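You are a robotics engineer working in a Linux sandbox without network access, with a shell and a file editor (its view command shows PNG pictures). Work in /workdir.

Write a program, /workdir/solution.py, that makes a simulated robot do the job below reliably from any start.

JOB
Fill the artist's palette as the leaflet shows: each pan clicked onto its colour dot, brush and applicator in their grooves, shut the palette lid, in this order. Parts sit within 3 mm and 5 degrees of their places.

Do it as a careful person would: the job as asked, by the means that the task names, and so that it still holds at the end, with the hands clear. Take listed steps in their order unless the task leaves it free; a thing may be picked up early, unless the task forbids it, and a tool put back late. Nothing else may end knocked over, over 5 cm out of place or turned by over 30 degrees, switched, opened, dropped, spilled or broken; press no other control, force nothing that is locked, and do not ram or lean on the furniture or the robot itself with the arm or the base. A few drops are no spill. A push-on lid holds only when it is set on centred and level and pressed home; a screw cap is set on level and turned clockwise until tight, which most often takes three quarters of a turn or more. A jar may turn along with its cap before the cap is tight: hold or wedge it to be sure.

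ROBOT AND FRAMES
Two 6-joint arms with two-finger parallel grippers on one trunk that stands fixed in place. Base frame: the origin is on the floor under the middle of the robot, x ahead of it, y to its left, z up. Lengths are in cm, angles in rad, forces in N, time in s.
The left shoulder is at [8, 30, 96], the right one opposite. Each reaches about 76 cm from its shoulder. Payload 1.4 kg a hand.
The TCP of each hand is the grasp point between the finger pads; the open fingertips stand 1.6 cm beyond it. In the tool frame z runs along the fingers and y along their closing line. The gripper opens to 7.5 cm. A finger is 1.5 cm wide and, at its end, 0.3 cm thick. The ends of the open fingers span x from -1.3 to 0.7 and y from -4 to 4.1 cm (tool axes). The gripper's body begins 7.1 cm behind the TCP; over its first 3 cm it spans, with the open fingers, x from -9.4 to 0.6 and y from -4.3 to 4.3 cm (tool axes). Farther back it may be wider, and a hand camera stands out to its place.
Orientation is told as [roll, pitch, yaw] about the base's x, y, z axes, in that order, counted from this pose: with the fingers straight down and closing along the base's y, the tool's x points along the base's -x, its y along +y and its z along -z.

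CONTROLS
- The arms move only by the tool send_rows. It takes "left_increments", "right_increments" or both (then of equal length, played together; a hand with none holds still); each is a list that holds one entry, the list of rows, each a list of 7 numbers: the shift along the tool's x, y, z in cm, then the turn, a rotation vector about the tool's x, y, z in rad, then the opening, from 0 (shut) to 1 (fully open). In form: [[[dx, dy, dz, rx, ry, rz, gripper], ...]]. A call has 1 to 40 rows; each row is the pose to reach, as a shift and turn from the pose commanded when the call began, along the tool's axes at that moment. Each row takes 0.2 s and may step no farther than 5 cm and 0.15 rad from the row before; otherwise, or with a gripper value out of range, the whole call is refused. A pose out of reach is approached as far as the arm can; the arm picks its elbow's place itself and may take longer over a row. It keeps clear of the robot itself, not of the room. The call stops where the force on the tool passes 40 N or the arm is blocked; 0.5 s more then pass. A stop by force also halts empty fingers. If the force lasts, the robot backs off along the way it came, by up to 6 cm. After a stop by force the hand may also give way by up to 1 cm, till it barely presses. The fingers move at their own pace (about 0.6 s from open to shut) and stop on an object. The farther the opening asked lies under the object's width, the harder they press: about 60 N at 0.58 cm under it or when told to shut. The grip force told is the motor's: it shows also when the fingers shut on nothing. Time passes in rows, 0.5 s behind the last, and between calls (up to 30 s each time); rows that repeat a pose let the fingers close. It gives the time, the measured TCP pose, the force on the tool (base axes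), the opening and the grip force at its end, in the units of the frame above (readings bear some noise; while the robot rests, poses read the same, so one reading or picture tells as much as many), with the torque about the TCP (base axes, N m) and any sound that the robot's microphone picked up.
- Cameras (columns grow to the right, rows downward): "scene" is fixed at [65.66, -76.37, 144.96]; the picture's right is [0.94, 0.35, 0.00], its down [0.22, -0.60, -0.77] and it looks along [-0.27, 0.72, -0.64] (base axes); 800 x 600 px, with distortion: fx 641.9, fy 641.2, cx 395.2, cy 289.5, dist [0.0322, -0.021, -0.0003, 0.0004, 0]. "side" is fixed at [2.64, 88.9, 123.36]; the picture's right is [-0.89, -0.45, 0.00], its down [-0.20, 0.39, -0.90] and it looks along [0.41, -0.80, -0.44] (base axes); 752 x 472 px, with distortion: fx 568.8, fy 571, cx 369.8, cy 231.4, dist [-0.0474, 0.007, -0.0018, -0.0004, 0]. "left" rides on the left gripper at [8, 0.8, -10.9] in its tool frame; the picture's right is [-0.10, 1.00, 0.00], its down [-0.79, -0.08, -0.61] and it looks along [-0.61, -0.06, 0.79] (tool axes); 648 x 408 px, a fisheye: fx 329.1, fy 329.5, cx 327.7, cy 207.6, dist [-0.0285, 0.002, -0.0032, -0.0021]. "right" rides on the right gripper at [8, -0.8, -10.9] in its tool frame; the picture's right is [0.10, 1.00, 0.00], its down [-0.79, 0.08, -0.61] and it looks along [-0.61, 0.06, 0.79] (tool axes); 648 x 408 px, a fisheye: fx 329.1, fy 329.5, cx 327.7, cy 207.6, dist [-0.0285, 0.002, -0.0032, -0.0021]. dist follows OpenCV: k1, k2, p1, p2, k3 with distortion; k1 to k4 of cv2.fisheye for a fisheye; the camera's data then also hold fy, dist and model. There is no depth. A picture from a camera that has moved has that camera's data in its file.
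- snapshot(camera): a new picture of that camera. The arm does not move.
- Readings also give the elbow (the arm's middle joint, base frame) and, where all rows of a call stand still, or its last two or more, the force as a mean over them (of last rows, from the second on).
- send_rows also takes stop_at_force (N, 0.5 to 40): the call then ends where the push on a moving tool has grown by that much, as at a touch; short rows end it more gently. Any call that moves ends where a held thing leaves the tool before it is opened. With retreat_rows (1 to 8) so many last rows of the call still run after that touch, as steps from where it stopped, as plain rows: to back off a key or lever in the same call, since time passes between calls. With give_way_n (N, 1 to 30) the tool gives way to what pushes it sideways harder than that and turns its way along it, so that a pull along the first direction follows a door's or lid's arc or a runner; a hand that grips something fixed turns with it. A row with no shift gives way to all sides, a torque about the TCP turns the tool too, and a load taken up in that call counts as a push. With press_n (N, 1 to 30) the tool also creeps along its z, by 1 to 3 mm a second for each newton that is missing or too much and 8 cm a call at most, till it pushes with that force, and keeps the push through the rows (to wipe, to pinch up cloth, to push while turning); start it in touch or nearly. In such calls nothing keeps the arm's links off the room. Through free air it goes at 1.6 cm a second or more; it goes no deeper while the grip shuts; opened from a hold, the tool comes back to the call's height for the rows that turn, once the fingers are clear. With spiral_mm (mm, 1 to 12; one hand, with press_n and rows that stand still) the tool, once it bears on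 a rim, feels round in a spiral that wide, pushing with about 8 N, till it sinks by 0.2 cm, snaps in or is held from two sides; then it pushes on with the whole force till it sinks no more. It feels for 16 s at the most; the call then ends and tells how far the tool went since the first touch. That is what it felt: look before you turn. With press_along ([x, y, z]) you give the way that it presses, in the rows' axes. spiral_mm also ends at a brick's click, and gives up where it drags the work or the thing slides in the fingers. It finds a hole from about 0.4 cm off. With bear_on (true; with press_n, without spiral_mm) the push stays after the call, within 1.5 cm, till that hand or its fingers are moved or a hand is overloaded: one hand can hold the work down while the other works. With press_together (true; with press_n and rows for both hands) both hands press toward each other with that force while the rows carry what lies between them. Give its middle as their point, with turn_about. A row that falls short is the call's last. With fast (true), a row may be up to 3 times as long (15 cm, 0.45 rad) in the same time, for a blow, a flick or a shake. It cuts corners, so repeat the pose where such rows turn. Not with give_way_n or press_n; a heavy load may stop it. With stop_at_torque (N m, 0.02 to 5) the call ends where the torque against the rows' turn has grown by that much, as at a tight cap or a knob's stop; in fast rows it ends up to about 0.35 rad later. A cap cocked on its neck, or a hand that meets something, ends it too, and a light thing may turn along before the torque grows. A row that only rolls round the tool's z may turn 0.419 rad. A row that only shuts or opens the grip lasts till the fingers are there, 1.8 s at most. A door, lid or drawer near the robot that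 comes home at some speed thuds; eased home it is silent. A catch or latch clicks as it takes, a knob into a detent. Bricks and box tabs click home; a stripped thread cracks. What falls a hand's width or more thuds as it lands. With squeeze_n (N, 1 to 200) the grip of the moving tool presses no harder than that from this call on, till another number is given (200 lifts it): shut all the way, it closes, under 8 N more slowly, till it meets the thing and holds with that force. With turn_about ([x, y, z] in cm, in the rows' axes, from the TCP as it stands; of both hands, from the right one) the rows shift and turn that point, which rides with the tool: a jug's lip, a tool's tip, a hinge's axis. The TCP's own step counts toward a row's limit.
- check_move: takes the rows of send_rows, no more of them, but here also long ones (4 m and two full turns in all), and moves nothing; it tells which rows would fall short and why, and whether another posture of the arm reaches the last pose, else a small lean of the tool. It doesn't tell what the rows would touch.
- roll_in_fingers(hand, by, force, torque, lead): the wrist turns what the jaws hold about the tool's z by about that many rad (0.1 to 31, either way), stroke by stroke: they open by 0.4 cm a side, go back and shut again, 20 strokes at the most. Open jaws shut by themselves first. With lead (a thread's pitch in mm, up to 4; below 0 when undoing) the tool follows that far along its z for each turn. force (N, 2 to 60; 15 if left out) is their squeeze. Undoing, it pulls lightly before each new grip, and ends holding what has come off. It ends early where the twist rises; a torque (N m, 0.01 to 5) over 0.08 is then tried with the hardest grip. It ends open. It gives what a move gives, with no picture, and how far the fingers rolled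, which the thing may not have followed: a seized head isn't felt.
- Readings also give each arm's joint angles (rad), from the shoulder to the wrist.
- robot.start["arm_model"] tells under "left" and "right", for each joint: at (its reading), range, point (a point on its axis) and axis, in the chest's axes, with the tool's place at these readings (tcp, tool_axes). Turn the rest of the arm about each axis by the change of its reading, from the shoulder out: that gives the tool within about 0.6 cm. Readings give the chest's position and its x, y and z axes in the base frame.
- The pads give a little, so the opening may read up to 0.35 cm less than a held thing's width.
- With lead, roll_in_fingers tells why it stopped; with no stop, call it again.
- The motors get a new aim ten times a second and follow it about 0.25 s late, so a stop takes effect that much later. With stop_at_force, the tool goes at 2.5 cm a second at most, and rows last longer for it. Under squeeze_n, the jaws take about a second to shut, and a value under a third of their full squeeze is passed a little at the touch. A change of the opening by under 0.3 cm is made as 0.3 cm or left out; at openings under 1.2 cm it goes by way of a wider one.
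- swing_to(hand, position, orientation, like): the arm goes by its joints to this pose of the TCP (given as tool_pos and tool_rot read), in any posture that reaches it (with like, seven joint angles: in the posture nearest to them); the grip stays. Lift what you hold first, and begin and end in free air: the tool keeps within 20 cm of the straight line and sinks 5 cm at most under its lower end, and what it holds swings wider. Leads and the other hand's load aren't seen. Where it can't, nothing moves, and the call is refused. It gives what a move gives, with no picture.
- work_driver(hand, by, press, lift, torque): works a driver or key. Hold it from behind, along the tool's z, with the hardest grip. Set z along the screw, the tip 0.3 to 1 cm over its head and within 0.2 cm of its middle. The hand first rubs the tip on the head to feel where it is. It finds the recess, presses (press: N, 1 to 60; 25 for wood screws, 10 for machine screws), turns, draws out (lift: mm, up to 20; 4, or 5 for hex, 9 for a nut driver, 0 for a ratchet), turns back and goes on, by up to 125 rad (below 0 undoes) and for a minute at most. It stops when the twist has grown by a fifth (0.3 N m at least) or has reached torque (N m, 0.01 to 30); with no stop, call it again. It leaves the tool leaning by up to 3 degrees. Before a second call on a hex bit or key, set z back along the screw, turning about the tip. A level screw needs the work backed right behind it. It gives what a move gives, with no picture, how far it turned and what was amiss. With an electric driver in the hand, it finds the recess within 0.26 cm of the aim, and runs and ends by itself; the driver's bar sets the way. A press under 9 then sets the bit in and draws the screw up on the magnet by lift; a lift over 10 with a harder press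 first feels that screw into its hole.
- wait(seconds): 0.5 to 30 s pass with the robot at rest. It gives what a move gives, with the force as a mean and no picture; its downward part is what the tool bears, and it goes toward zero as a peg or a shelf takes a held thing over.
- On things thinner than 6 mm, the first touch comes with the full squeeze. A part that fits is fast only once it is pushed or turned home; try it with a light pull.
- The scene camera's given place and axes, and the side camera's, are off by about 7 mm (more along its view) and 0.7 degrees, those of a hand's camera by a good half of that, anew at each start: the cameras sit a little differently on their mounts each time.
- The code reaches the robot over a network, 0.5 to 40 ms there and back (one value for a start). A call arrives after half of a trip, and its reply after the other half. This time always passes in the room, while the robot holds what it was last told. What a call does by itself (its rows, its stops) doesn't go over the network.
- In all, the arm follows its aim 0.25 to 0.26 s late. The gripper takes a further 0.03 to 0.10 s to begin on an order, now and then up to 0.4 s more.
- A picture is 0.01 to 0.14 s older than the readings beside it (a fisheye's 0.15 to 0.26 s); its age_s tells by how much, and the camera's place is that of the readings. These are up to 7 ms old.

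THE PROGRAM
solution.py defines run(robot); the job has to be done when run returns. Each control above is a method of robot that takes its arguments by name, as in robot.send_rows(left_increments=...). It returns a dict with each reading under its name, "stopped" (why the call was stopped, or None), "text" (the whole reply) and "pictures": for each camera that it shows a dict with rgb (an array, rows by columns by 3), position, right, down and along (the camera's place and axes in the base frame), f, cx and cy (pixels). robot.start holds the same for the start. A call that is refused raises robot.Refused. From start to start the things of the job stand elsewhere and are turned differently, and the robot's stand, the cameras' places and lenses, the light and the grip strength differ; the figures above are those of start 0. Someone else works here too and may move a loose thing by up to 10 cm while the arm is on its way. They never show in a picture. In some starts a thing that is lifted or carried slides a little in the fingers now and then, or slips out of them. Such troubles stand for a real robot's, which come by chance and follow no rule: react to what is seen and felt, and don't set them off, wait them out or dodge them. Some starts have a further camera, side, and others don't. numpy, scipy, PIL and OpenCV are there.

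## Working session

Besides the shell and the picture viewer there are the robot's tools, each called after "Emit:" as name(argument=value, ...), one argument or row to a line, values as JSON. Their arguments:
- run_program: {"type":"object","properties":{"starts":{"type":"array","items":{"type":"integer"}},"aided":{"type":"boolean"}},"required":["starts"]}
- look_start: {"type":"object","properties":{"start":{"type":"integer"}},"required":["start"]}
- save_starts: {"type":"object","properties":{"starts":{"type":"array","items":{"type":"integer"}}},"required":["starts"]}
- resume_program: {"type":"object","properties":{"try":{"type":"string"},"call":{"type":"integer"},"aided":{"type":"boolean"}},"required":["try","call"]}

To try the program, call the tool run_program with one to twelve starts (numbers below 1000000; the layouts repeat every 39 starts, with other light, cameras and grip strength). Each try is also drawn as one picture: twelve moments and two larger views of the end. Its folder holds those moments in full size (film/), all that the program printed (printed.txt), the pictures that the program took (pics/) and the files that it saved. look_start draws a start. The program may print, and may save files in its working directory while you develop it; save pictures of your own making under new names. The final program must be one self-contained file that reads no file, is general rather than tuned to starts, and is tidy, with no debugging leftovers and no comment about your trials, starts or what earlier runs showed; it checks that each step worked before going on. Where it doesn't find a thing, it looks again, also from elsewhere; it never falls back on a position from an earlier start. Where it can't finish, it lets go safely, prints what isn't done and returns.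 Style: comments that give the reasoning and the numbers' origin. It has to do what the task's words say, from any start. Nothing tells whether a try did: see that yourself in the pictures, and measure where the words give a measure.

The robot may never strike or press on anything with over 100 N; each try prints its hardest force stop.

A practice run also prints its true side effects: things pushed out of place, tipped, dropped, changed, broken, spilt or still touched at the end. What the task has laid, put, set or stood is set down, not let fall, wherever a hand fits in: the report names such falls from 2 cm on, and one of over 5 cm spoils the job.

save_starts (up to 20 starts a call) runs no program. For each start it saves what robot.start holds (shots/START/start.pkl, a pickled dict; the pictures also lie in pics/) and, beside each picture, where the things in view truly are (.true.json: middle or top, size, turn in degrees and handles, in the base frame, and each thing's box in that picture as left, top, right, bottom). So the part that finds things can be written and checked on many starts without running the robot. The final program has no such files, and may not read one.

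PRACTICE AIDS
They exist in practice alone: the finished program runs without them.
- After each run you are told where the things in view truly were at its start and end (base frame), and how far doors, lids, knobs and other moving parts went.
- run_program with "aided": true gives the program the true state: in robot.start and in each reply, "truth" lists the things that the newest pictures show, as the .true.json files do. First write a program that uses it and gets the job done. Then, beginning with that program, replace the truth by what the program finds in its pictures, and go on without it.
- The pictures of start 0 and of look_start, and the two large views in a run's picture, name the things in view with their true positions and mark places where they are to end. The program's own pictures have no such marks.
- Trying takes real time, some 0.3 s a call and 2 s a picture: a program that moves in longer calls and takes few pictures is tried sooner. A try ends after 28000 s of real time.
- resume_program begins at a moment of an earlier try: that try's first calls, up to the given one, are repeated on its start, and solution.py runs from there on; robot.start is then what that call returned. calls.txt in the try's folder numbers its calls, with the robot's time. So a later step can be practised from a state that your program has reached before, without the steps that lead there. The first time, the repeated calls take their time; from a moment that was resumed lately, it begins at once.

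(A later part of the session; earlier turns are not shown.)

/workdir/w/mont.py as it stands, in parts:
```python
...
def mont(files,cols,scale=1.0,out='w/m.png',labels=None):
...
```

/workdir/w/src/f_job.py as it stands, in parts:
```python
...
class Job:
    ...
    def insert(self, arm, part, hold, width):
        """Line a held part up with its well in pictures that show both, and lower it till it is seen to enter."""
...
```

```bash
cd /workdir && grep -v '^ *~' runs/034_start232/dev.txt | grep -n -i "lid\|purple" | cut -c1-220 | head -30; ls runs/034_start232/pics | tail -22; cat w/mont.py | head -30
```

```text
43:lid 130 to 82: right [ 17.65 -19.89  11.58   1.27   1.52   0.41]
45:purple pan: right [ 13. -24.] tilt -18 skew 0.00 to [-19.2 -20.2] t=636
47:SETBACK purple pan: the right arm did not get there: stopped in row 10 (right hand): the arm was blocked; the commanded pose is now the measured one 
49:search: missing [('purple pan', False)] unseen 68
52:lid 82 to 130: right [  5.73 -20.12  15.7    1.39   1.56   0.29]
54:SETBACK purple pan: the lid has fallen shut 
55:SETBACK purple pan: the lid has fallen shut 
56:SETBACK purple pan: the lid has fallen shut 
57:SETBACK purple pan: the lid has fallen shut 
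58:SETBACK purple pan: the lid has fallen shut 
59:SETBACK black pan: the lid has fallen shut 
60:SETBACK black pan: the lid has fallen shut 
61:SETBACK black pan: the lid has fallen shut 
62:SETBACK black pan: the lid has fallen shut 
63:SETBACK black pan: the lid has fallen shut 
64:SETBACK black pan: the lid has fallen shut 
65:SETBACK yellow pan: the lid has fallen shut 
66:SETBACK yellow pan: the lid has fallen shut 
67:SETBACK yellow pan: the lid has fallen shut 
68:SETBACK yellow pan: the lid has fallen shut 
69:SETBACK yellow pan: the lid has fallen shut 
70:SETBACK yellow pan: the lid has fallen shut 
71:SETBACK green pan: the lid has fallen shut 
72:SETBACK green pan: the lid has fallen shut 
73:SETBACK green pan: the lid has fallen shut 
74:SETBACK green pan: the lid has fallen shut 
75:SETBACK green pan: the lid has fallen shut 
76:SETBACK green pan: the lid has fallen shut 
77:SETBACK teal pan: the lid has fallen shut 
78:SETBACK teal pan: the lid has fallen shut 
291_left.json
291_left.png
298_left.json
298_left.png
304_left.json
304_left.png
307_left.json
307_left.png
311_left.json
311_left.png
324_right.json
324_right.png
325_scene.json
325_scene.png
329_right.json
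329_right.png
344_right.json
344_right.png
350_right.json
350_right.png
351_scene.json
351_scene.png
import cv2, numpy as np, sys
def mont(files,cols,scale=1.0,out='w/m.png',labels=None):
    ims=[]
    for i,f in enumerate(files):
        im=cv2.imread(f) if isinstance(f,str) else f
        if im is None: im=np.zeros((100,100,3),np.uint8)
        if scale!=1: im=cv2.resize(im,None,fx=scale,fy=scale,interpolation=cv2.INTER_AREA if scale<1 else cv2.INTER_CUBIC)
        im=im.copy()
        if labels: cv2.putText(im,str(labels[i]),(3,16),0,0.55,(0,255,255),1,cv2.LINE_AA)
        ims.append(im)
    h=max(i.shape[0] for i in ims); w=max(i.shape[1] for i in ims)
    rows=(len(ims)+cols-1)//cols
    M=np.zeros((rows*h,cols*w,3),np.uint8)
    for k,im in enumerate(ims):
        r,c=divmod(k,cols); M[r*h:r*h+im.shape[0],c*w:c*w+im.shape[1]]=im
    cv2.imwrite(out,M)
def plot(series,xl,yl,title='',w=420,h=300):
    im=np.full((h,w,3),255,np.uint8); f=lambda x,y:(int((x-xl[0])/(xl[1]-xl[0])*w),int(h-(y-yl[0])/(yl[1]-yl[0])*h))
    cv2.line(im,f(xl[0],0),f(xl[1],0),(180,180,180)); cv2.line(im,f(0,yl[0]),f(0,yl[1]),(180,180,180))
    C=[(0,0,220),(0,160,0),(220,0,0),(0,160,220),(200,0,200),(160,160,0),(0,0,0)]
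    for k,(x,y) in enumerate(series):
        for a,b in zip(x,y):
            if np.isfinite(a+b): cv2.circle(im,f(a,np.clip(b,*yl)),2,C[k%7],-1)
    cv2.putText(im,f'{title} x{xl} y{yl}',(3,14),0,.45,(0,0,0),1,cv2.LINE_AA); cv2.rectangle(im,(0,0),(w-1,h-1),(0,0,0)); return im
```

View /workdir/runs/034_start232/film.png

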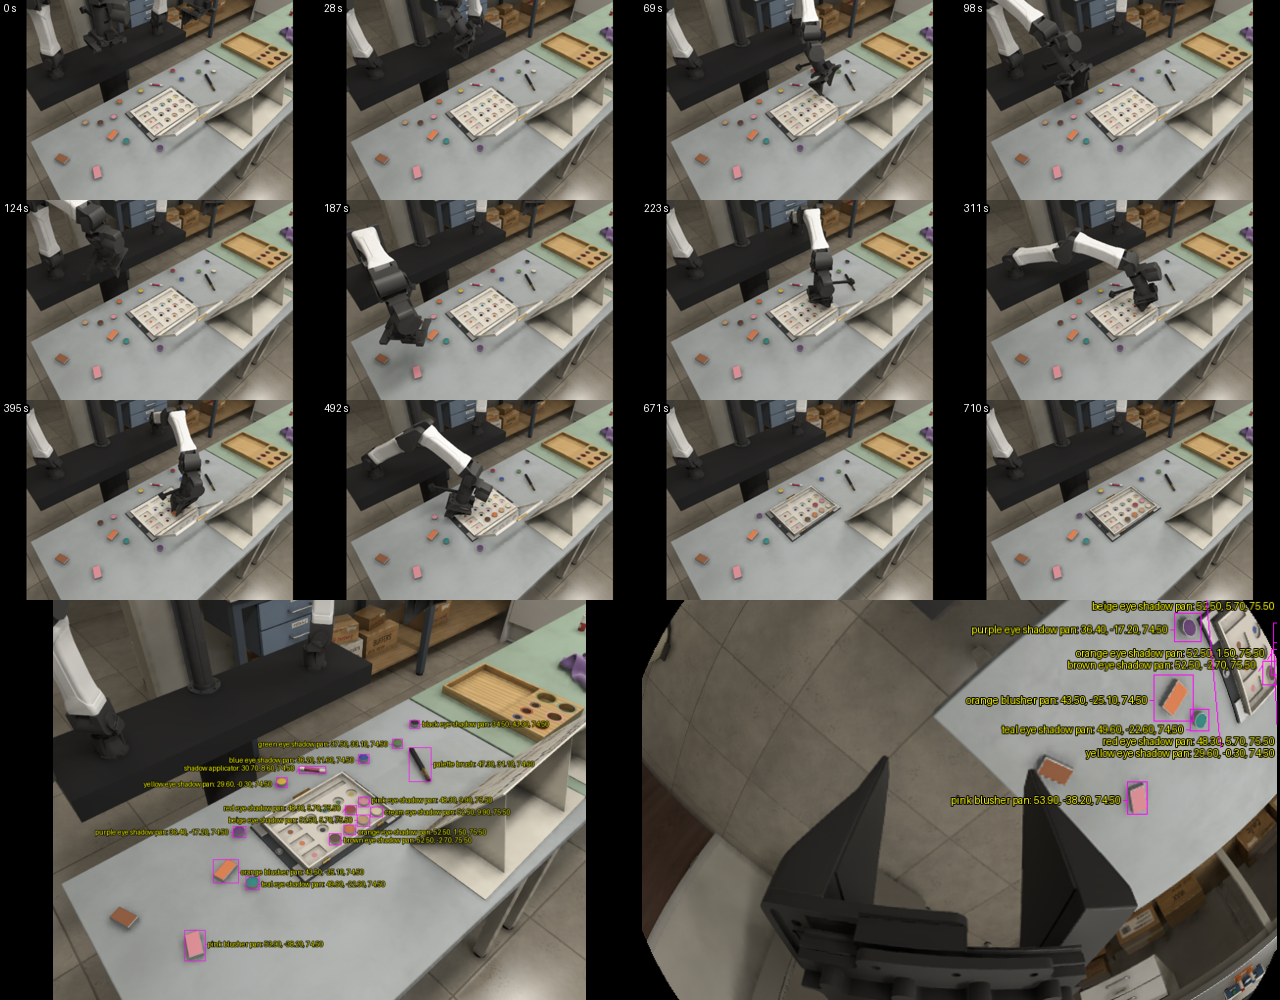

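```bash
cd /workdir && sed -n 41,54p runs/034_start232/dev.txt | cut -c1-260; grep -n "" runs/034_start232/calls.txt | sed -n '283,316p' | cut -c1-230; python - <<'E'
import sys; sys.path.insert(0,'w')
from mont import mont
import glob
d='runs/034_start232/pics/'
f=[d+x for x in ['324_right.png','325_scene.png','329_right.png','344_right.png','350_right.png','351_scene.png']]
mont(f,3,0.7,labels=[x[-13:] for x in f])
E
```

```text
~  settle err [-0.1   0.04  0.01  0.16] lag [ 0.04  0.32  0.25 -0.34  0.17  0.18]
~  picture 12 t=107 real=64
  cal right [-16.55  -4.43  13.84  -0.43   0.69   0.  ] off [-0.02 -0.21  0.02] [-0.3   0.01  0.16]
~  settle err [-0.   -0.03 -0.05  0.15] lag [ 0.02  0.39  0.09 -0.14  0.07  0.3 ]
~  picture 13 t=114 real=70
  cal right [-15.52 -35.13  17.57  -0.59  -0.22   0.  ] off [ 0.18 -0.25  0.02] [ 0.15 -0.45 -0.24]
~  settle err [0.06 0.03 0.03 0.  ] lag [ 0.14  0.32  0.28 -0.2   0.32  0.26]
~  picture 14 t=121 real=76
  cal right [-5.91 -3.24  9.36  0.75  0.65  0.  ] off [ 0.08 -0.01  0.12] [ 0.09 -0.03  0.04]
~  settle err [-0.01 -0.08 -0.14 -0.15] lag [ 0.14 -0.06  0.37 -0.35  0.11  0.09]
~  picture 15 t=128 real=82
  cal right [-16.85 -26.09  18.86   2.03   0.43   0.  ] off [-0.01  0.04  0.18] [-0.23  0.08  0.04]
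~  settle err [-0.03 -0.07 -0.35 -0.22] lag [ 0.21 -0.17 -0.28  0.17  0.16 -0.06]
~  picture 16 t=137 real=88
283:283 641.0 s send_rows
284:284 644.7 s send_rows
285:285 648.5 s send_rows
286:286 648.5 s snapshot
287:287 652.4 s send_rows
288:288 654.1 s send_rows
289:289 655.6 s send_rows
290:290 660.1 s send_rows
291:291 662.5 s send_rows
292:292 664.7 s send_rows
293:293 665.6 s send_rows
294:294 666.9 s send_rows
295:295 671.0 s send_rows
296:296 671.8 s send_rows
297:297 672.6 s swing_to
298:298 677.5 s send_rows
299:299 680.6 s send_rows
300:300 680.6 s snapshot
301:301 685.9 s send_rows
302:302 688.8 s send_rows
303:303 691.9 s send_rows
304:304 695.0 s send_rows
305:305 699.0 s send_rows
306:306 699.0 s snapshot
307:307 699.0 s snapshot
308:308 700.0 s send_rows
309:309 700.7 s send_rows
310:310 704.5 s send_rows
311:311 708.0 s send_rows
312:312 708.7 s send_rows
313:313 709.5 s swing_to
```

View /workdir/w/m.png

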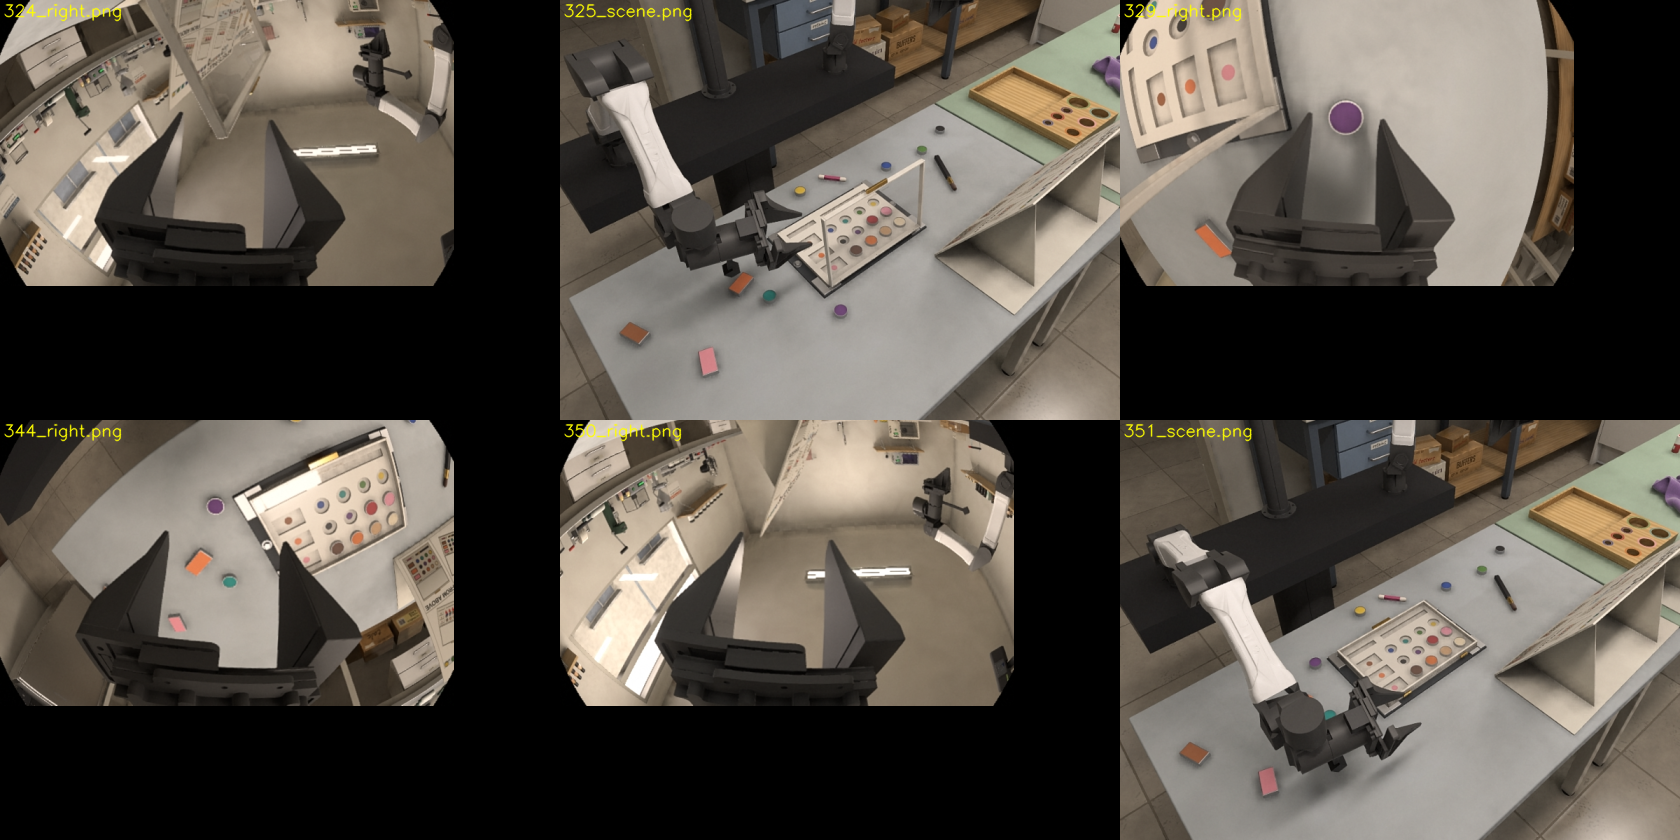

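```bash
cd /workdir && n=$(grep -n "lid 130 to 82" runs/034_start232/dev.txt | cut -d: -f1); sed -n "$n,+22p" runs/034_start232/dev.txt | cut -c1-240; ls runs/034_start232 runs/034_start232/film; cat w/src/d_arm.py | sed -n 95,235p
```

```text
lid 130 to 82: right [ 17.65 -19.89  11.58   1.27   1.52   0.41]
~  picture 58 t=636 real=548
  clasp 82.8 score 0.54
~  rival -3.0 0.00
purple pan: right [ 13. -24.] tilt -18 skew 0.00 to [-19.2 -20.2] t=636
~  settle err [-0.05 -0.04 -0.04  0.  ] lag [ 0.21  0.47 -0.12 -0.03  0.36  0.13]
~  picture 59 t=648 real=557
~  spot moved [ 0.05  0.07 -0.    0.  ] [vs truth [0.14 0.04 0.05] tilt 0]
~  settle err [0.01 0.1  0.04 0.22] lag [ 0.12  0.36  0.2  -0.23  0.39  0.26]
~  gripped gap 2.46 miss [-0.11 -0.   -0.19]
STOP stopped in row 10 (right hand): the arm was blocked; the commanded pose is now the measure F [4.2, 2.6, -2.3]
SETBACK purple pan: the right arm did not get there: stopped in row 10 (right hand): the arm was blocked; the commanded pose is now the measured one 
HEARD thud t=671.0
search: missing [('purple pan', False)] unseen 68
~  settle err [ 0.02 -0.05 -0.08 -0.16] lag [ 0.05  0.15  0.31 -0.36  0.08  0.02]
~  picture 60 t=681 real=580
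search: missing [] unseen 29
~parts: purple pan [-12.  -27.1]; black pan [-13.7  33.7]; yellow pan [-18.7 -10. ]; green pan [-10.8  23.4]; teal pan [  1.3 -32.5]; blue pan [-12.1  11.8]; pink blusher [  5.8 -48. ]; orange blusher [ -4.9 -35. ]; brown blusher [ -7.7 -55
parts off: 
lid 82 to 130: right [  5.73 -20.12  15.7    1.39   1.56   0.29]
~  picture 61 t=699 real=592
  clasp -1.5 score 0.47
~  rival -3.0 0.00
runs/034_start232:
calls.txt
dev.pkl
dev.txt
film
film.png
pics
printed.txt
solution.py

runs/034_start232/film:
00_0s.png
01_28s.png
02_69s.png
03_98s.png
04_124s.png
05_187s.png
06_223s.png
07_311s.png
08_395s.png
09_492s.png
10_671s.png
11_710s.png

    def fit(self):
        q, positions, axes, weights = (np.array(a) for a in zip(*self.fixes))

        def misses(scaled):
            self.x = scaled * self.SPREAD
            position, turn = self.camera(q)
            errors = np.c_[positions - position, turn_vector(axes @ turn.transpose(0, 2, 1))]
            tips = []
            if self.tips:
                tips = View(self.tips[0], *self.mount()).project(fingertips(FULL_OPENING)) - self.tips[1]
            return np.r_[np.einsum("nij,nj->ni", weights, errors).ravel(), np.ravel(tips), scaled]

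        self.x = least_squares(misses, self.x / self.SPREAD, loss="soft_l1", f_scale=2, x_scale="jac").x * self.SPREAD


class Arm:
    """Moves one arm to true poses, and keeps track of what it was last told."""

    def __init__(self, robot, side):
        self.robot, self.side = robot, side
        self.model = None               # set once the palette is found
        self.pose = None                # the pose last aimed at
        self.opening = FULL_OPENING
        self.load = np.zeros((0, 3))    # the corners of what it holds, in tool axes
        self.lag = np.zeros(6)          # how far the joints stop short after a slow descent
        self.heard = ""                 # the sounds since this was last cleared
        self.cast = np.ones(3)          # its camera's colour cast
        self.read(robot.start)
        self.command = forward(self.q)

    def read(self, reply):
        axes = Rotation.from_euler("xyz", reply[self.side + "_tool_rot"]).as_matrix() @ FINGERS_DOWN
        self.q = inverse(reply[self.side + "_tool_pos"] - BASES[self.side], axes)
        self.posture = list(reply[self.side + "_joint angles"])
        self.gap = reply[self.side + "_opening"]
        self.heard += str(reply.get("heard", ""))
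        dev_reply(self, reply)  #dev

    def actual(self):
        """The pose last aimed at, with the position and yaw that the joints have truly reached."""
        tcp, axes = self.model.tool(self.q)
        turned = turn_vector(axes @ pose_axes(self.pose).T)[2]
        return np.r_[tcp + axes @ TIP, self.pose[3] + turned, self.pose[4:]]

    def swing(self, tcp, axes):
        """Go to a reading given outright, which also makes the command known exactly."""
        angles = Rotation.from_matrix(axes @ FINGERS_DOWN).as_euler("xyz")
        self.read(self.robot.swing_to(hand=self.side, position=(tcp + BASES[self.side]).tolist(),
                                      orientation=angles.tolist(), like=self.posture))
        self.command = tcp, axes

    def send(self, joints, **options):
        """Play rows of joint angles. A stop leaves the hand where the robot has put it."""
        path = np.concatenate([inverse(*self.command)[None], np.clip(joints, JOINT_LOW, JOINT_HIGH)])
        tcp, axes = forward(path)
        # Split what is longer than a row may be: 5 cm and 0.15 rad, less a reserve.
        sizes = np.maximum(np.linalg.norm(np.diff(tcp, axis=0), axis=1) / 4,
                           np.linalg.norm(turn_vector(axes[:-1].transpose(0, 2, 1) @ axes[1:]), axis=1) / 0.125)
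        joints = np.concatenate([np.linspace(a, b, 2 + int(size))[1:] for a, b, size in zip(path, path[1:], sizes)])
        # Twenty rows turn by less than pi, so the rows' rotation vectors stay continuous.
        for chunk in np.array_split(joints, 1 + (len(joints) - 1) // 20):
            (tcp, axes), (last_tcp, last_axes) = forward(chunk), self.command
            rows = np.c_[(tcp - last_tcp) @ last_axes, turn_vector(last_axes.T @ axes),
                         np.full(len(chunk), min(1, self.opening / FULL_OPENING))]
            reply = self.robot.send_rows(**{self.side + "_increments": [rows.tolist()]}, **options)
            self.read(reply)
            self.command = tcp[-1], axes[-1]
            trouble = reply["stopped"] or next((reply[key] for key in reply if "out of reach" in key), None)
            if trouble:
                self.command = forward(self.q)
                raise Setback(f"the {self.side} arm did not get there: {trouble}")

    def move(self, poses, offsets=0):
        """Go through poses, with these offsets on the joints. After a stop, the pose is the nearest of them."""
        poses = np.array([self.pose, *poses])
        joints = self.model.joints(poses)
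        try:
            self.send(joints[1:] + self.lag + offsets)
            self.pose = poses[-1]
        except Setback:
            self.pose = poses[np.linalg.norm(joints - self.q, axis=1).argmin()]
            raise

    def grip(self, opening, squeeze=25):
        """Open or shut; a row that does nothing else lasts till the fingers are there."""
        self.opening = opening
        self.send(inverse(*self.command)[None], squeeze_n=squeeze)

    def settle(self, pose, way=(), rise=1.2, tolerance=np.inf, lever=0.0):
        """Come down slowly on a pose, after these poses, and hop till it is met within tolerance.

        Friction stops the joints some millimetres short, but by the same amount
        each time if they arrive in the same way, so the shortfall is added on.
        An error in yaw counts as it shows at this lever from the fingertips.
        """
        aim = self.model.joints(pose)
        for _ in range(5):
            steps = int(np.ceil(rise / 0.25))
            descent = raised(pose, rise * np.r_[[1] * 5, np.linspace(1, 0, steps + 1)[1:], 0, 0])
            before, way = way if len(way) else line(self.pose, raised(pose, rise), 1.5), ()
            self.move([*before, *descent], -np.outer(np.pad([0.5, 1, 1, 0.6, 0.25], (len(before), steps + 2)), SWING))
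            shortfall = np.clip(aim - self.q, -0.015, 0.015)
            self.lag = np.clip(self.lag + shortfall, -0.03, 0.03)
            dev(f"  settle err {(self.actual() - pose)[:4] * [1, 1, 1, 57.3]} lag {np.degrees(self.lag)}", 2)  #dev
            if np.linalg.norm((self.actual() - pose)[:4] * [1, 1, 0.6, lever]) < tolerance:
                break

    @contextmanager
    def pushing(self, force):
        """Press straight down, by 3 N a row, and ease off at the end. The joints act as springs."""
        rest = inverse(*self.command)
        tcp, axes = forward(rest + 1e-4 * np.eye(7, 6, -1))
        heights = (tcp + axes @ TIP)[:, 2]
        full = rest - force * (heights[1:] - heights[0]) / 1e-4 / STIFFNESS
        steps = int(np.ceil(force / 3))
        self.send(np.r_[np.linspace(rest, full, steps + 1)[1:], [full, full]])
        yield
        self.send(np.linspace(full, rest, steps // 2 + 2)[1:])

    def view(self, picture, q, gap):
        """A picture of this arm's camera, placed by the calibration, with the hand masked."""
        picture = balanced(picture, self.cast)
        in_hand = View(picture, *self.model.mount())
        # Until the fingertips are located, the mount's error shifts them by some 15 pixels.
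        for piece in [*finger_pieces(gap), RAIL]:
            in_hand.hide(piece, 5 if self.model.tips else 16)
        return View(picture, *self.model.camera(q), in_hand.hidden)

    def look(self):
        reply = self.robot.snapshot(camera=self.side)
        picture = reply["pictures"][self.side]
        self.heard += str(reply.get("heard", ""))
        dev_picture(self, picture)  #dev
        if reply.get("heard"): dev(f"HEARD in snapshot {reply['heard']}")  #dev
        # A held part's face shows right up to the pads, so the mask keeps back from them.
        return self.view(picture, self.q, self.gap + (0.9 if len(self.load) else 0))
```

```bash
cd /workdir && cat w/devlib.py; cat w/off.py; cat w/q28.py | head -30
```

```text
import pickle, time, traceback
np.set_printoptions(linewidth=200, suppress=True, precision=2)
DEV = dict(log=[], truth={}, n=0, held=[], t0=time.time(), origin=None)
DEVJOB = []
def dev(text, level=1):
    print(('~' if level > 1 else '') + text, file=open('dev.txt', 'a'))
def dev_reply(arm, reply):
    arm.clock = reply['clock']; arm.force = reply[arm.side + '_contact_force']
    if reply.get('heard'): dev(f"HEARD {reply['heard']} t={arm.clock}", 1 + ('snap' in str(reply['heard'])))
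    if reply.get('stopped'): dev(f"STOP {reply['stopped'][:90]} F {arm.force}")
def dev_picture(arm, picture):
    DEV['log'].append(dict(side=arm.side, q=arm.q, gap=arm.gap, x=arm.model.x.copy(), base=arm.model.base, pose=arm.pose, t=arm.clock, load=len(arm.load),
                           parts=[(None if p.place is None else p.place.copy(), p.done) for p in DEVJOB[0].parts] if DEVJOB else None,
                           truth={k: (t['centre'], t.get('yaw'), t.get('tilt')) for k, t in DEV['truth'].items()},
                           picture=dict(picture, rgb=cv2.imencode('.png', picture['rgb'])[1])))
    dev(f"  picture {len(DEV['log']) - 1} t={arm.clock:.0f} real={time.time() - DEV['t0']:.0f}", 2)
class DevRobot:
    def __init__(s, r): s.r = r; s.Refused = r.Refused; s.start = r.start; s.note(r.start)
    def note(s, rep):
        for t in rep.get('truth') or []: DEV['truth'][t['name']] = t
        return rep
    def __getattr__(s, k): return lambda **kw: s.note(getattr(s.r, k)(**kw))
def dev_name(p): return {'brush': 'palette brush', 'applicator': 'shadow applicator'}.get(p.name, p.name.replace(' pan', ' eye shadow pan').replace('blusher', 'blusher pan'))
def dev_truth(part, place):
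    t = DEV['truth'].get(dev_name(part))
    if t is None or DEV['origin'] is None: return ''
    e = place[:3] + DEV['origin'] + part.kind.height / 2 * UP - t['centre']
    a = '' if part.kind.body.round else f" a{np.degrees(wrap(place[3] - np.radians(t['yaw']), np.pi)):.1f}"
    return f"[vs truth {e}{a} tilt {t.get('tilt')}]"
def dev_model(arm):
    m = arm.model; x = m.x
    DEV['origin'] = np.r_[np.round(((BASES[arm.side] - m.base)[:2] - [3.25, 4.75]) / 5) * 5 + [3.25, 4.75], 75.4]
    q, p, a, w = (np.array(v) for v in zip(*m.fixes)); pc, ac = m.camera(q); e = p - pc; r = turn_vector(a @ ac.transpose(0, 2, 1))
    tip = e + np.cross(r, m.tool(q)[0] - pc)
    dev(f"model {arm.side} off {np.degrees(x[:6])} base {m.stand()[0] + DEV['origin'] - BASES[arm.side]} lean {np.degrees(x[9:11])} mount {x[11:14]} {np.degrees(x[14:17])} sag {np.degrees(x[17:] + m.USUAL_SAG)}\n   resid tip {tip.std(0)} rot {np.degrees(r.std(0))} tips {(View(m.tips[0], *m.mount()).project(fingertips(7.5)) - m.tips[1]).ravel()}")
def dev_parts(job):
    dev('parts: ' + '; '.join(f"{p.name} {None if p.place is None else p.place[:2].round(1)}" for p in job.parts if not p.done), 2)
    dev('parts off: ' + '; '.join(f"{p.name} {dev_truth(p, p.place)}" for p in job.parts if not p.done and p.place is not None and dev_name(p) in DEV['truth']
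        and np.linalg.norm(p.place[:2] + DEV['origin'][:2] - DEV['truth'][dev_name(p)]['centre'][:2]) > .35))
def dev_held(arm, part, expected, place, seen):
    DEV['held'].append(dict(k=len(DEV['log']) - 1, name=part.name, expected=expected, place=place, seen=seen, cast=arm.cast, truth=DEV['truth'].get(dev_name(part))))
def dev_state(job):
    return dict(parts=[(p.place, p.done) for p in job.parts], leaflet=job.room and job.room.leaflet, lid=job.room and job.room.lid,
                arms={a.side: dict(cast=a.cast, x=a.model and a.model.x, base=a.model and a.model.base, fixes=a.model and a.model.fixes) for a in job.arms})
def dev_save(job):
    dev(f"END t={max(a.clock for a in job.arms):.0f} real={time.time() - DEV['t0']:.0f} done {sum(p.done for p in job.parts)} pictures {len(DEV['log'])}")
    pickle.dump(dict(DEV, state=dev_state(job)), open('dev.pkl', 'wb'))
_init = Job.__init__
def _newinit(self, robot): _init(self, robot); DEVJOB[:] = [self]
Job.__init__ = _newinit
def dev_true_place(part):
    t = DEV['truth'].get(dev_name(part))
    return None if t is None else np.r_[np.array(t['centre'][:2]) - DEV['origin'][:2], TABLE_Z, np.radians(t['yaw'])]
def dev_note(**k): pass
def dev_shot(arm):
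    if DEV.get('shots'): arm.robot.snapshot(camera='scene'); arm.look()
import sys,pickle,time,os,glob; os.chdir("/workdir"); sys.path.insert(0,"/workdir/w")
for f in sorted(glob.glob('w/src/[a-y]_*.py')): exec(compile(open(f).read(),f,'exec'))
from lidm import org; from mont import *
np.set_printoptions(linewidth=200,suppress=True,precision=3)
T=pickle.load(open('w/T.pkl','rb'))
def tname(p): return {'brush':'palette brush','applicator':'shadow applicator'}.get(p.name,p.name.replace(' pan',' eye shadow pan').replace('blusher','blusher pan'))
def dev(*a): pass
dev_reply=dev_picture=dev_model=dev_parts=dev_held=dev_truth=dev
class FA:
    def __init__(s,side,o): s.side=side; s.model=Calibration(side,o); s.model.x[10]=np.radians(-1); s.load=np.zeros((0,3)); s.opening=4.2
def world(st):
    o=org(st); parts=[Part(*a) for a in LEAFLET]
    for p in parts:
        t=T[st].get(tname(p))
        if t: p.place=np.r_[np.array(t['centre'][:2])-o[:2],TABLE_Z,np.radians(t['yaw'])]
    arms=[FA(n,o) for n in BASES]; return o,parts,Room(o,parts,arms),arms
import re
LEAF={int(a):(float(x),float(y)) if float(s)>.4 else (15.,-2.) for a,s,x,y in re.findall(r'(\d+):\(([\d.]+) x([\d.]+) a\S+ y([-\d.]+)\)',open('w/leaf.txt').read())}
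_w=world
def world(st):
    o,parts,room,arms=_w(st); room.leaflet=leaflet_box(*LEAF[st]); return o,parts,room,arms
def loadrun(r):
    D=pickle.load(open(glob.glob(f'runs/{r}*/dev.pkl')[0],'rb')); return D
def runview(D,k):
    L=D['log'][k]; a=Arm.__new__(Arm); a.side=L['side']; a.model=Calibration(a.side,BASES[a.side]-L['base']); a.model.x=L['x']; a.model.tips=1; a.q=L['q']; a.pose=L['pose']; a.cast=D['state']['arms'][a.side]['cast']
    return a,a.view(dict(L['picture'],rgb=cv2.imdecode(L['picture']['rgb'],1)),L['q'],L['gap'])
def show(v,pts=(),k=2,box=None,mask=True):
    im=cv2.resize(v.rgb[...,::-1].clip(0,255).astype(np.uint8),None,fx=k,fy=k,interpolation=cv2.INTER_CUBIC)
    if mask: cv2.drawContours(im,cv2.findContours(cv2.resize(v.hidden,None,fx=k,fy=k),cv2.RETR_LIST,cv2.CHAIN_APPROX_NONE)[0],-1,(255,120,0),1)
    for P,c in zip(pts,((0,0,255),(0,255,0),(255,0,255))):
        for u in (v.project(P)+.5)*k-.5: cv2.circle(im,tuple(np.round(u*8).astype(int)),8,c,-1,cv2.LINE_AA,3)
    if box: im=im[int(box[1]*k):int(box[3]*k),int(box[0]*k):int(box[2]*k)]
    return im
def runs(*pats): return [os.path.basename(os.path.dirname(f)) for p in pats for f in sorted(glob.glob(f'runs/{p}*/dev.pkl'))]
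def truthparts(D,k,r):
    """parts with true places at picture k (brown blusher from the job's own belief)"""
    L=D['log'][k]; parts=[Part(*a) for a in LEAFLET]; st=int(r.split('start')[1])%39; o=org(st)
    for i,p in enumerate(parts):
        t=(L.get('truth') or {}).get(tname(p))
        if t is None and tname(p) in T[st]: t=T[st][tname(p)]; t=(t['centre'],t['yaw'],0)
        if t: p.place=np.r_[np.array(t[0])-o-[0,0,p.kind.height/2],np.radians(t[1])]; p.tilt=t[2]; p.place[2]=TABLE_Z if p.place[2]<-1.2 else p.place[2]
        else:
            later=[l['parts'][i][0] for l in D['log'][k:] if l.get('parts') and l['parts'][i][0] is not None]
            p.place=later[0] if later else D['state']['parts'][i][0]
        p.done=bool(L.get('parts') and L['parts'][i][1])
    return parts
NOTES=[]
def dev_note(**k): NOTES.append(k)
def pics(*pats,hover=None):
    for r in runs(*pats):
        D=loadrun(r)
        if len(D['log'])<20: continue
        nl=[k for k,L in enumerate(D['log']) if L['side']=='right'][0]
        for k,L in enumerate(D['log']):
            if L.get('load') or (hover is not None and bool(L.get('hover'))!=hover): continue
            if k<2*nl+3: L['x']=D['state']['arms'][L['side']]['x']
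            yield r,D,k,L
BB=pickle.load(open('w/BB.pkl','rb')); BB[18]=np.array([11.,-28,TABLE_Z,1.2])
_w2=world
def world(st):
    o,parts,room,arms=_w2(st)
    if BB[st] is not None: parts[14].place=BB[st].copy(); parts[14].place[2]=TABLE_Z
    return o,parts,room,arms
def trueorigin(D):
    ps=[Part(*a) for a in LEAFLET]; d=[np.array(D['truth'][tname(p)]['centre'])-p.home[:3]-UP*p.kind.height/2 for p,(pl,done) in zip(ps,D['state']['parts']) if done and p.kind.pan and tname(p) in D['truth']]
    return np.median(d,0) if len(d)>2 else None
def heldrecs(*pats):
    for r in runs(*pats):
        D=loadrun(r); o=trueorigin(D)
        if o is None: continue
        for h in D['held']:
            if not h['truth']: continue
            L=D['log'][h['k']]; parts=[Part(*a) for a in LEAFLET]
            for p,(pl,done) in zip(parts,L['parts']): p.place,p.done=pl,done
            p=[p for p in parts if p.name==h['name']][0]
            yield r,D,h,L,parts,p,np.r_[np.array(h['truth']['centre'])-o-UP*p.kind.height/2,np.radians(h['truth']['yaw'])]
from off import *
def worldat(r,k):
    D=loadrun(r); S=D['state']; parts=[Part(*a) for a in LEAFLET]
    for p,(pl,done) in zip(parts,D['log'][k]['parts']): p.place,p.done=pl,done
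    arms=[]
    for n in BASES:
        a=FA(n,BASES[n]-S['arms'][n]['base']); a.model.x=S['arms'][n]['x']; arms.append(a)
    o=np.mean([BASES[a.side]-a.model.stand()[0] for a in arms],0)
    room=Room(o,parts,arms); room.leaflet=S['leaflet']; return o,parts,room,arms
if __name__=='__main__':
  o,parts,room,arms=worldat('022_start146',101); p=parts[12]; a=arms[1]; parts[11].place=parts[11].home
  print(p.place,parts[13].place,np.linalg.norm((p.place[:3]-a.model.stand()[0])[:2]))
  for lid in (130,100,73,2):
    r=room.with_lid(np.radians(lid)).stretched()
    for skew in (0,.3,-.3):
      for short in (1.3,1.8):
        poses,c=r.grips(a,p,p.place,skew,short); q=a.model.joints(poses); j=q[-1,:,2].argmax()
        print(lid,skew,short,np.isfinite(c).sum(),np.degrees(q[-1,j,2]).round(),r.clearance(a,raised(poses[-1,j],np.array([0,1.2,3])),4.3,p).round(1),end=' | ')
      print()
```

```bash
cd /workdir && sed -n 1,140p w/src/a_core.py | cut -c1-170
```

```text
"""Fill the artist's palette as its leaflet shows, then shut the lid.

The wells leave 0.6 mm of room round a pan, while the fingertips lie up to 2 cm
from where the joints say. So each arm is first calibrated against the palette
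with its own camera, and every part is then steered over its well in pictures
that show both. A pan snaps audibly only in its own well: that is the check.

Lengths are in cm, angles in rad. Places are in the palette's frame: the origin
is the middle of the pink well on the top face, x points from the grooves to the
hinge, y to the left, z up. Sizes of the things and of the hand were measured in
the cameras' pictures unless another source is named.
"""
from contextlib import contextmanager, suppress
from copy import copy
from dataclasses import dataclass
from itertools import product

import cv2
import numpy as np
from scipy.optimize import least_squares, linear_sum_assignment
from scipy.spatial.transform import Rotation

UP = np.array([0.0, 0.0, 1.0])
RANDOM = np.random.default_rng(0)       # for the poses that planning tries out


class Setback(Exception):
    """A step did not work; the message says what was seen or felt."""


# ------------------------------------------------------------------ the things

TABLE_Z = -1.4
TABLE = (-24.0, 36.0, -65.0, 42.5)      # x from, x to, y from, y to
PLATE = (-10.55, 7.05, -22.3, 2.73)     # the palette's white top face
FIXTURE = (-11.8, 7.5, -23.8, 4.2)      # the dark nest that holds the palette
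WELL_DEPTH = 0.5
ON_PALETTE_Z = -0.3                     # a stray part lies on the face, in a well, or askew between
DOT_RADIUS, DOT_Z = 0.62, -0.455
HINGE = np.array([7.3, np.mean(PLATE[2:]), 0.1])                # its middle
LID_LENGTH, LID_WIDTH, LID_THICKNESS = 17.85, PLATE[3] - PLATE[2], 1.1
CLASP = np.array([-18.35, 0, 1.0])      # the gold tab's middle, from the hinge, with the lid shut
LID_OPEN = np.radians(130)              # where the open lid rests on its stop
LID_WIDE = np.radians(108)              # from here on it is out of the way at the wells
LID_STAYS = np.radians([100, 85, 73])   # the hinge's friction holds it from 55 to 120 degrees
LID_START = LID_STAYS[1]                # a stroke down from here and back leaves it standing
LID_LOW = np.radians(14)                # borne by a finger, it lets the other hand pass over
LEAFLET_LEAN = np.radians(30)


@dataclass(frozen=True)
class Shape:
    """A footprint: a rectangle, or a disc. Its x runs along the length."""
    length: float
    width: float
    round: bool = False
    shift: float = 0.0                  # of its middle along x

    def distance(self, xy):
        """Signed distance of points, given in the shape's axes, from its edge."""
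        x, y = xy[..., 0] - self.shift, xy[..., 1]
        if self.round:
            return np.hypot(x, y) - self.width / 2
        dx, dy = np.abs(x) - self.length / 2, np.abs(y) - self.width / 2
        outside = np.hypot(np.maximum(dx, 0), np.maximum(dy, 0))
        return outside + np.minimum(np.maximum(dx, dy), 0)

    def outline(self, spacing=0.3, grow=0.0):
        """Points along the edge and their outward normals, both with z = 0."""
        a, b = self.length / 2 + grow, self.width / 2 + grow
        if self.round:
            t = np.linspace(0, 2 * np.pi, max(8, int(2 * np.pi * b / spacing)), endpoint=False)
            normals = np.stack([np.cos(t), np.sin(t), 0 * t], 1)
            return normals * b, normals
        points, normals = [], []
        for (nx, ny), out, half in (((1, 0), a, b), ((-1, 0), a, b), ((0, 1), b, a), ((0, -1), b, a)):
            count = max(3, int(2 * half / spacing))
            for t in np.linspace(-half, half, count + 2)[1:-1]:
                points.append((self.shift + nx * out - ny * t, ny * out + nx * t, 0))
                normals.append((nx, ny, 0))
        return np.array(points, float), np.array(normals, float)


@dataclass(frozen=True)
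class Kind:
    body: Shape
    height: float
    face: Shape                         # the evenly coloured area that is tracked
    well: Shape
    gloss: float                        # by how much (log) the lamps may brighten the face
    band: tuple = ()                    # a stick's most vivid stretch: from, to, and its colour change

    @property
    def pan(self):
        """Pans have a metal rim, a colour dot and a snap; the two sticks just lie in their grooves."""
        return not self.band

    @property
    def lever(self):
        """How far an error in yaw moves its ends, per rad."""
        return 0.0 if self.body.round else self.body.length / 2


EYE_SHADOW = Kind(Shape(2.6, 2.6, True), 1.1, Shape(2.39, 2.39, True), Shape(2.72, 2.72, True), 0.04)
BLUSHER = Kind(Shape(4.8, 2.7), 1.1, Shape(4.54, 2.44), Shape(4.92, 2.82), 0.04)
BRUSH = Kind(Shape(13.0, 1.2), 1.2, Shape(8.6, 1.2, shift=-2.2), Shape(13.3, 1.36), 0.6,
             band=(2.08, 4.38, (0.5, 0.5, -1)))                   # the gold ferrule
APPLICATOR = Kind(Shape(7.0, 1.1), 0.95, Shape(4.0, 0.9), Shape(7.3, 1.26), 0.2,
                  band=(-2.0, 2.0, (1, -1, 0)))                 # the pink handle

# The leaflet's order, each with its well's middle and its colour as red, green
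# and blue over those of the grey table, which cancels light and colour cast.
LEAFLET = [
    ("cream pan", EYE_SHADOW, (4.2, 0.0), (1.35, 1.23, 1.06)),
    ("beige pan", EYE_SHADOW, (4.2, -4.2), (1.18, 0.93, 0.71)),
    ("orange pan", EYE_SHADOW, (4.2, -8.4), (1.16, 0.64, 0.35)),
    ("brown pan", EYE_SHADOW, (4.2, -12.6), (0.61, 0.43, 0.35)),
    ("pink pan", EYE_SHADOW, (0.0, 0.0), (1.31, 0.87, 0.97)),
    ("red pan", EYE_SHADOW, (0.0, -4.2), (0.97, 0.35, 0.37)),
    ("purple pan", EYE_SHADOW, (0.0, -8.4), (0.65, 0.44, 0.72)),
    ("black pan", EYE_SHADOW, (0.0, -12.6), (0.33, 0.32, 0.31)),
    ("yellow pan", EYE_SHADOW, (-4.2, 0.0), (1.31, 1.09, 0.42)),
    ("green pan", EYE_SHADOW, (-4.2, -4.2), (0.52, 0.72, 0.40)),
    ("teal pan", EYE_SHADOW, (-4.2, -8.4), (0.34, 0.78, 0.76)),
    ("blue pan", EYE_SHADOW, (-4.2, -12.6), (0.38, 0.48, 0.84)),
    ("pink blusher", BLUSHER, (4.2, -18.5), (1.39, 0.91, 0.97)),
    ("orange blusher", BLUSHER, (0.0, -18.5), (1.28, 0.78, 0.55)),
    ("brown blusher", BLUSHER, (-4.2, -18.5), (0.92, 0.59, 0.43)),
    ("brush", BRUSH, (-8.19, -5.3), (0.32, 0.30, 0.30)),
    ("applicator", APPLICATOR, (-8.19, -17.5), (1.02, 0.52, 0.68)),
]
STICK_ROUNDING = 0.3
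HOME_YAW = -np.pi / 2                   # long parts lie along y, the brush's head to the right


class Part:
    """One thing of the job. A place is x, y, the z of its underside, and yaw."""

    def __init__(self, name, kind, well, colour):
        self.name, self.kind, self.colour = name, kind, np.array(colour)
```

```bash
cd /workdir && sed -n 140,260p w/src/a_core.py | cut -c1-170; sed -n 1,94p w/src/d_arm.py
```

```text
        self.name, self.kind, self.colour = name, kind, np.array(colour)
        self.home = np.array([*well, -WELL_DEPTH, HOME_YAW])
        self.place = None               # where it was last seen
        self.vouched = False            # a view from elsewhere has found it where the hand's own did not
        self.done = False


# -------------------------------------------------------------------- geometry

def rot(axis, angle):
    """Rotation matrices about x (0), y (1) or z (2), for any array of angles."""
    angle = np.asarray(angle, float)
    i, j = (axis + 1) % 3, (axis + 2) % 3
    m = np.zeros(angle.shape + (3, 3))
    m[..., axis, axis] = 1
    m[..., i, i] = m[..., j, j] = np.cos(angle)
    m[..., j, i], m[..., i, j] = np.sin(angle), -np.sin(angle)
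    return m


def turn_matrix(vector):
    return Rotation.from_rotvec(vector).as_matrix()


def turn_vector(matrix):
    return Rotation.from_matrix(matrix).as_rotvec()


def unit(v):
    return v / (np.linalg.norm(v, axis=-1, keepdims=True) + 1e-12)


def wrap(angle, period=2 * np.pi):
    return (angle + period / 2) % period - period / 2


def put(points, place, height=0.0):
    """Points given in a part's axes, when the part lies at this place."""
    return points @ rot(2, place[3]).T + place[:3] + height * UP


def carried(thing, before, after):
    """A place or a pose after the shift and the turn about z that take before to after."""
    turn = after[3] - before[3]
    return np.r_[after[:3] + rot(2, turn) @ (thing[:3] - before[:3]), thing[3] + turn, thing[4:]]


def distance_to(shape, place, points):
    """Signed distance, seen from above, of points from a footprint at a place."""
    return shape.distance((points[..., :2] - place[:2]) @ rot(2, place[3])[:2, :2])


def within(area, points, grow=0.0):
    x, y = points[..., 0], points[..., 1]
    return (x > area[0] - grow) & (x < area[1] + grow) & (y > area[2] - grow) & (y < area[3] + grow)


# The links, from robot.start["arm_model"]: a base joint about z, three joints
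# that pitch in one plane, then a joint across the hand and the roll about it.
BASES = {"left": np.array([6.0, 30.0, 96.0]), "right": np.array([6.0, -30.0, 96.0])}
SHOULDER, UPPER_ARM, FOREARM, FOREARM_BEND, WRIST_LINK = 2.0, 26.4, 25.22, 0.24, 7.4
WRIST = np.array([-4.4, 0.0, -16.63])   # where the last two axes cross, in tool axes
# The elbow is straight at FOREARM_BEND. Under ELBOW_BENT the hand settles up to
# 1 cm high or low, so that last 0.6 cm of reach is used only where nothing else will do.
ELBOW_BENT = 0.57
JOINT_LOW = np.array([-2.5, -1.5, 0.34, -1.536, -1.536, -2.059])
JOINT_HIGH = np.array([2.5, 2.05, 3.05, 1.536, 1.536, 2.059])
FINGERS_DOWN = np.diag([-1.0, 1.0, -1.0])


def link_pitches(q):
    """Angles from the vertical of the upper arm, the forearm and the wrist link."""
    return q[..., 1], q[..., 1] + q[..., 2] - FOREARM_BEND, q[..., 1] + q[..., 2] + q[..., 3]


def forward(q):
    """The TCP's place from the arm's base, and the tool's axes, for joint angles."""
    a, b, c = link_pitches(q)
    out = SHOULDER + UPPER_ARM * np.sin(a) + FOREARM * np.sin(b) + WRIST_LINK * np.sin(c)
    up = UPPER_ARM * np.cos(a) + FOREARM * np.cos(b) + WRIST_LINK * np.cos(c)
    axes = rot(2, q[..., 0]) @ rot(1, c) @ rot(0, q[..., 4]) @ rot(2, q[..., 5])
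    wrist = np.stack([out * np.cos(q[..., 0]), out * np.sin(q[..., 0]), up], -1)
    return wrist - axes @ WRIST, axes


def inverse(tcp, axes):
    """Joint angles, elbow up. Beyond reach the elbow comes out under its limit."""
    wrist = tcp + axes @ WRIST
    heading = np.arctan2(wrist[..., 1], wrist[..., 0])
    m = rot(2, -heading) @ axes
    pitch = np.arctan2(m[..., 0, 2], m[..., 2, 2]) % (2 * np.pi)
    across = -np.arcsin(np.clip(m[..., 1, 2], -1, 1))
    roll = np.arctan2(m[..., 1, 0], m[..., 1, 1])
    out = np.hypot(wrist[..., 0], wrist[..., 1]) - SHOULDER - WRIST_LINK * np.sin(pitch)
    up = wrist[..., 2] - WRIST_LINK * np.cos(pitch)
    cosine = (out ** 2 + up ** 2 - UPPER_ARM ** 2 - FOREARM ** 2) / (2 * UPPER_ARM * FOREARM)
    bend = np.arccos(np.clip(cosine, -1, 1))
    shoulder = np.arctan2(out, up) - np.arctan2(FOREARM * np.sin(bend), UPPER_ARM + FOREARM * np.cos(bend))
    elbow = bend + FOREARM_BEND
    return np.stack([heading, shoulder, elbow, pitch - shoulder - elbow, across, roll], -1)


# A finger's cross sections from the tip back: z, x of its slanted edge, thickness.
# Its straight edge, on the camera's side, lies at x = 0.65 and ends in a corner at x = 0.5.
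TIP_CORNER = 0.5
FINGER = np.array([(1.6, -0.5, 0.3), (-1.2, -3.6, 1.0), (-2.9, -5.5, 1.8), (-5.0, -9.6, 2.7), (-6.5, -9.6, 2.9)])
RAIL = np.array([(x, y, z) for x in (-9.4, 0.6) for y in (-4.8, 4.8) for z in (-6.5, -9.0)])


def finger_pieces(opening):
    """Corners of convex pieces that make up the two fingers, in tool axes."""
    rings = [[(0.65, 0, z), (0.65, thick, z), (x, 0.3, z), (x, 0, z)] for z, x, thick in FINGER]
    rings[0][:2] = [(TIP_CORNER, 0, 1.6), (TIP_CORNER, 0.3, 1.6)]
    pieces = np.array([a + b for a, b in zip(rings, rings[1:])]) + [0, opening / 2, 0]
    return np.concatenate([pieces, pieces * [1, -1, 1]])


# ------------------------------------------------------------------------ arms

# A pose is x, y, z of the point between the fingertips, then yaw, tilt and roll.
# With yaw along the arm's heading, tilt leans the fingers outward, which lengthens
# the reach; the closing line stays level as long as roll is zero.
TIP = np.array([0.0, 0.0, 1.6])
POSE_WEIGHTS = np.array([1, 1, 1, 25, 25, 25])     # about how far a rad moves the wrist
FULL_OPENING = 7.5
# The joints stick by up to half a degree. Those that a descent does not turn are
# swung this far before each stop, so that they always stick on the same side.
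SWING = np.array([0.016, 0, 0, 0, 0.016, 0.016])
STIFFNESS = np.array([8000, 7500, 7500, 1200, 1200, 1000])     # N cm per rad, from pushes on the table


def pose_axes(poses):
    return rot(2, poses[..., 3]) @ rot(1, -poses[..., 4]) @ FINGERS_DOWN @ rot(2, poses[..., 5])


def raised(pose, height):
    return pose + np.multiply.outer(height, [0, 0, 1, 0, 0, 0])


def span(a, b):
    return np.linalg.norm((b - a) * POSE_WEIGHTS, axis=-1)


def line(a, b, step):
    """Poses from a (left out) to b, at most step apart."""
    return np.linspace(a, b, 1 + max(1, int(np.ceil(span(a, b) / step - 1e-6))))[1:]


def weight_moments(q):
    """The moments (N m) of the arm's own weight about joints 2 to 5, for rough link masses."""
    a, b, c = link_pitches(q)
    hand = rot(1, c) @ rot(0, q[..., 4]) @ rot(2, q[..., 5]) @ (np.array([-4, 0, -11]) - WRIST)
    wrist = 1.15 * WRIST_LINK * np.sin(c) + 0.75 * hand[..., 0]
    elbow = wrist + 2.11 * FOREARM * np.sin(b)
    return 0.0981 * np.stack([elbow + 3.25 * UPPER_ARM * np.sin(a), elbow, wrist, -0.75 * hand[..., 1] * np.cos(c)], -1)


class Calibration:
    """Where an arm's hand and camera truly are for given joint readings."""

    # The unknowns and their spread: joint offsets, the base's shift and lean,
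    # the camera's shift and turn on its mount, and the sag per N m of joints 2 to 5.
    SPREAD = np.r_[[0.05] * 6, 2, 2, 2, 0.008, 0.02, [0.4] * 3, [0.007] * 3, 0.001, 0.002, 0.005, 0.01]
    USUAL_SAG = np.array([0.0007, 0, 0.01, 0.021])

    def __init__(self, side, origin):
        self.base = BASES[side] - origin
        sign = 1 if side == "left" else -1          # the mount is as the robot's description gives it
        along = unit(np.array([-0.609, -0.06 * sign, 0.791]))
        right = unit(np.cross(along, [1, 0.098 * sign, 0]))
        self.nominal = np.array([8.01, 0.8 * sign, -10.97]), np.stack([right, np.cross(along, right), along], 1)
        self.x = np.zeros(len(self.SPREAD))
        self.fixes = []                 # joint readings, camera place and axes, weights
        self.tips = None                # a picture, and the open fingertips' pixels in it

    def sag(self, q):
        return np.insert(weight_moments(q) * (self.USUAL_SAG + self.x[17:]), [0, 4], 0, axis=-1)

    def stand(self):
        return self.base + self.x[6:9], turn_matrix(np.r_[self.x[9:11], 0])

    def mount(self):
        """The camera's place and axes in tool axes."""
        return self.nominal[0] + self.x[11:14], turn_matrix(self.x[14:17]) @ self.nominal[1]

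    def tool(self, q):
        base, lean = self.stand()
        tcp, axes = forward(q + self.x[:6] + self.sag(q + self.x[:6]))
        return base + tcp @ lean.T, lean @ axes

    def camera(self, q):
        (tcp, axes), (place, turn) = self.tool(q), self.mount()
        return tcp + axes @ place, axes @ turn

    def eyes(self, poses):
        """Where the camera is at these poses."""
        return poses[..., :3] + pose_axes(poses) @ (self.mount()[0] - TIP)

    def joints(self, poses):
        """The joint readings at which the hand truly has these poses."""
        base, lean = self.stand()
        axes = pose_axes(poses)
        q = inverse((poses[..., :3] - axes @ TIP - base) @ lean, lean.T @ axes)
        return q - self.sag(q) - self.x[:6]

    def add(self, q, view, covariance):
        """Take in where a picture of the palette put the camera, and fit all anew."""
        # Play in the gears leaves 0.3 mm and 0.001 rad that no model explains.
        covariance = covariance + np.diag(np.repeat([0.03, 0.001], 3) ** 2)
        self.fixes.append((q, view.position, view.axes, np.linalg.inv(np.linalg.cholesky(covariance))))
        self.fit()
```

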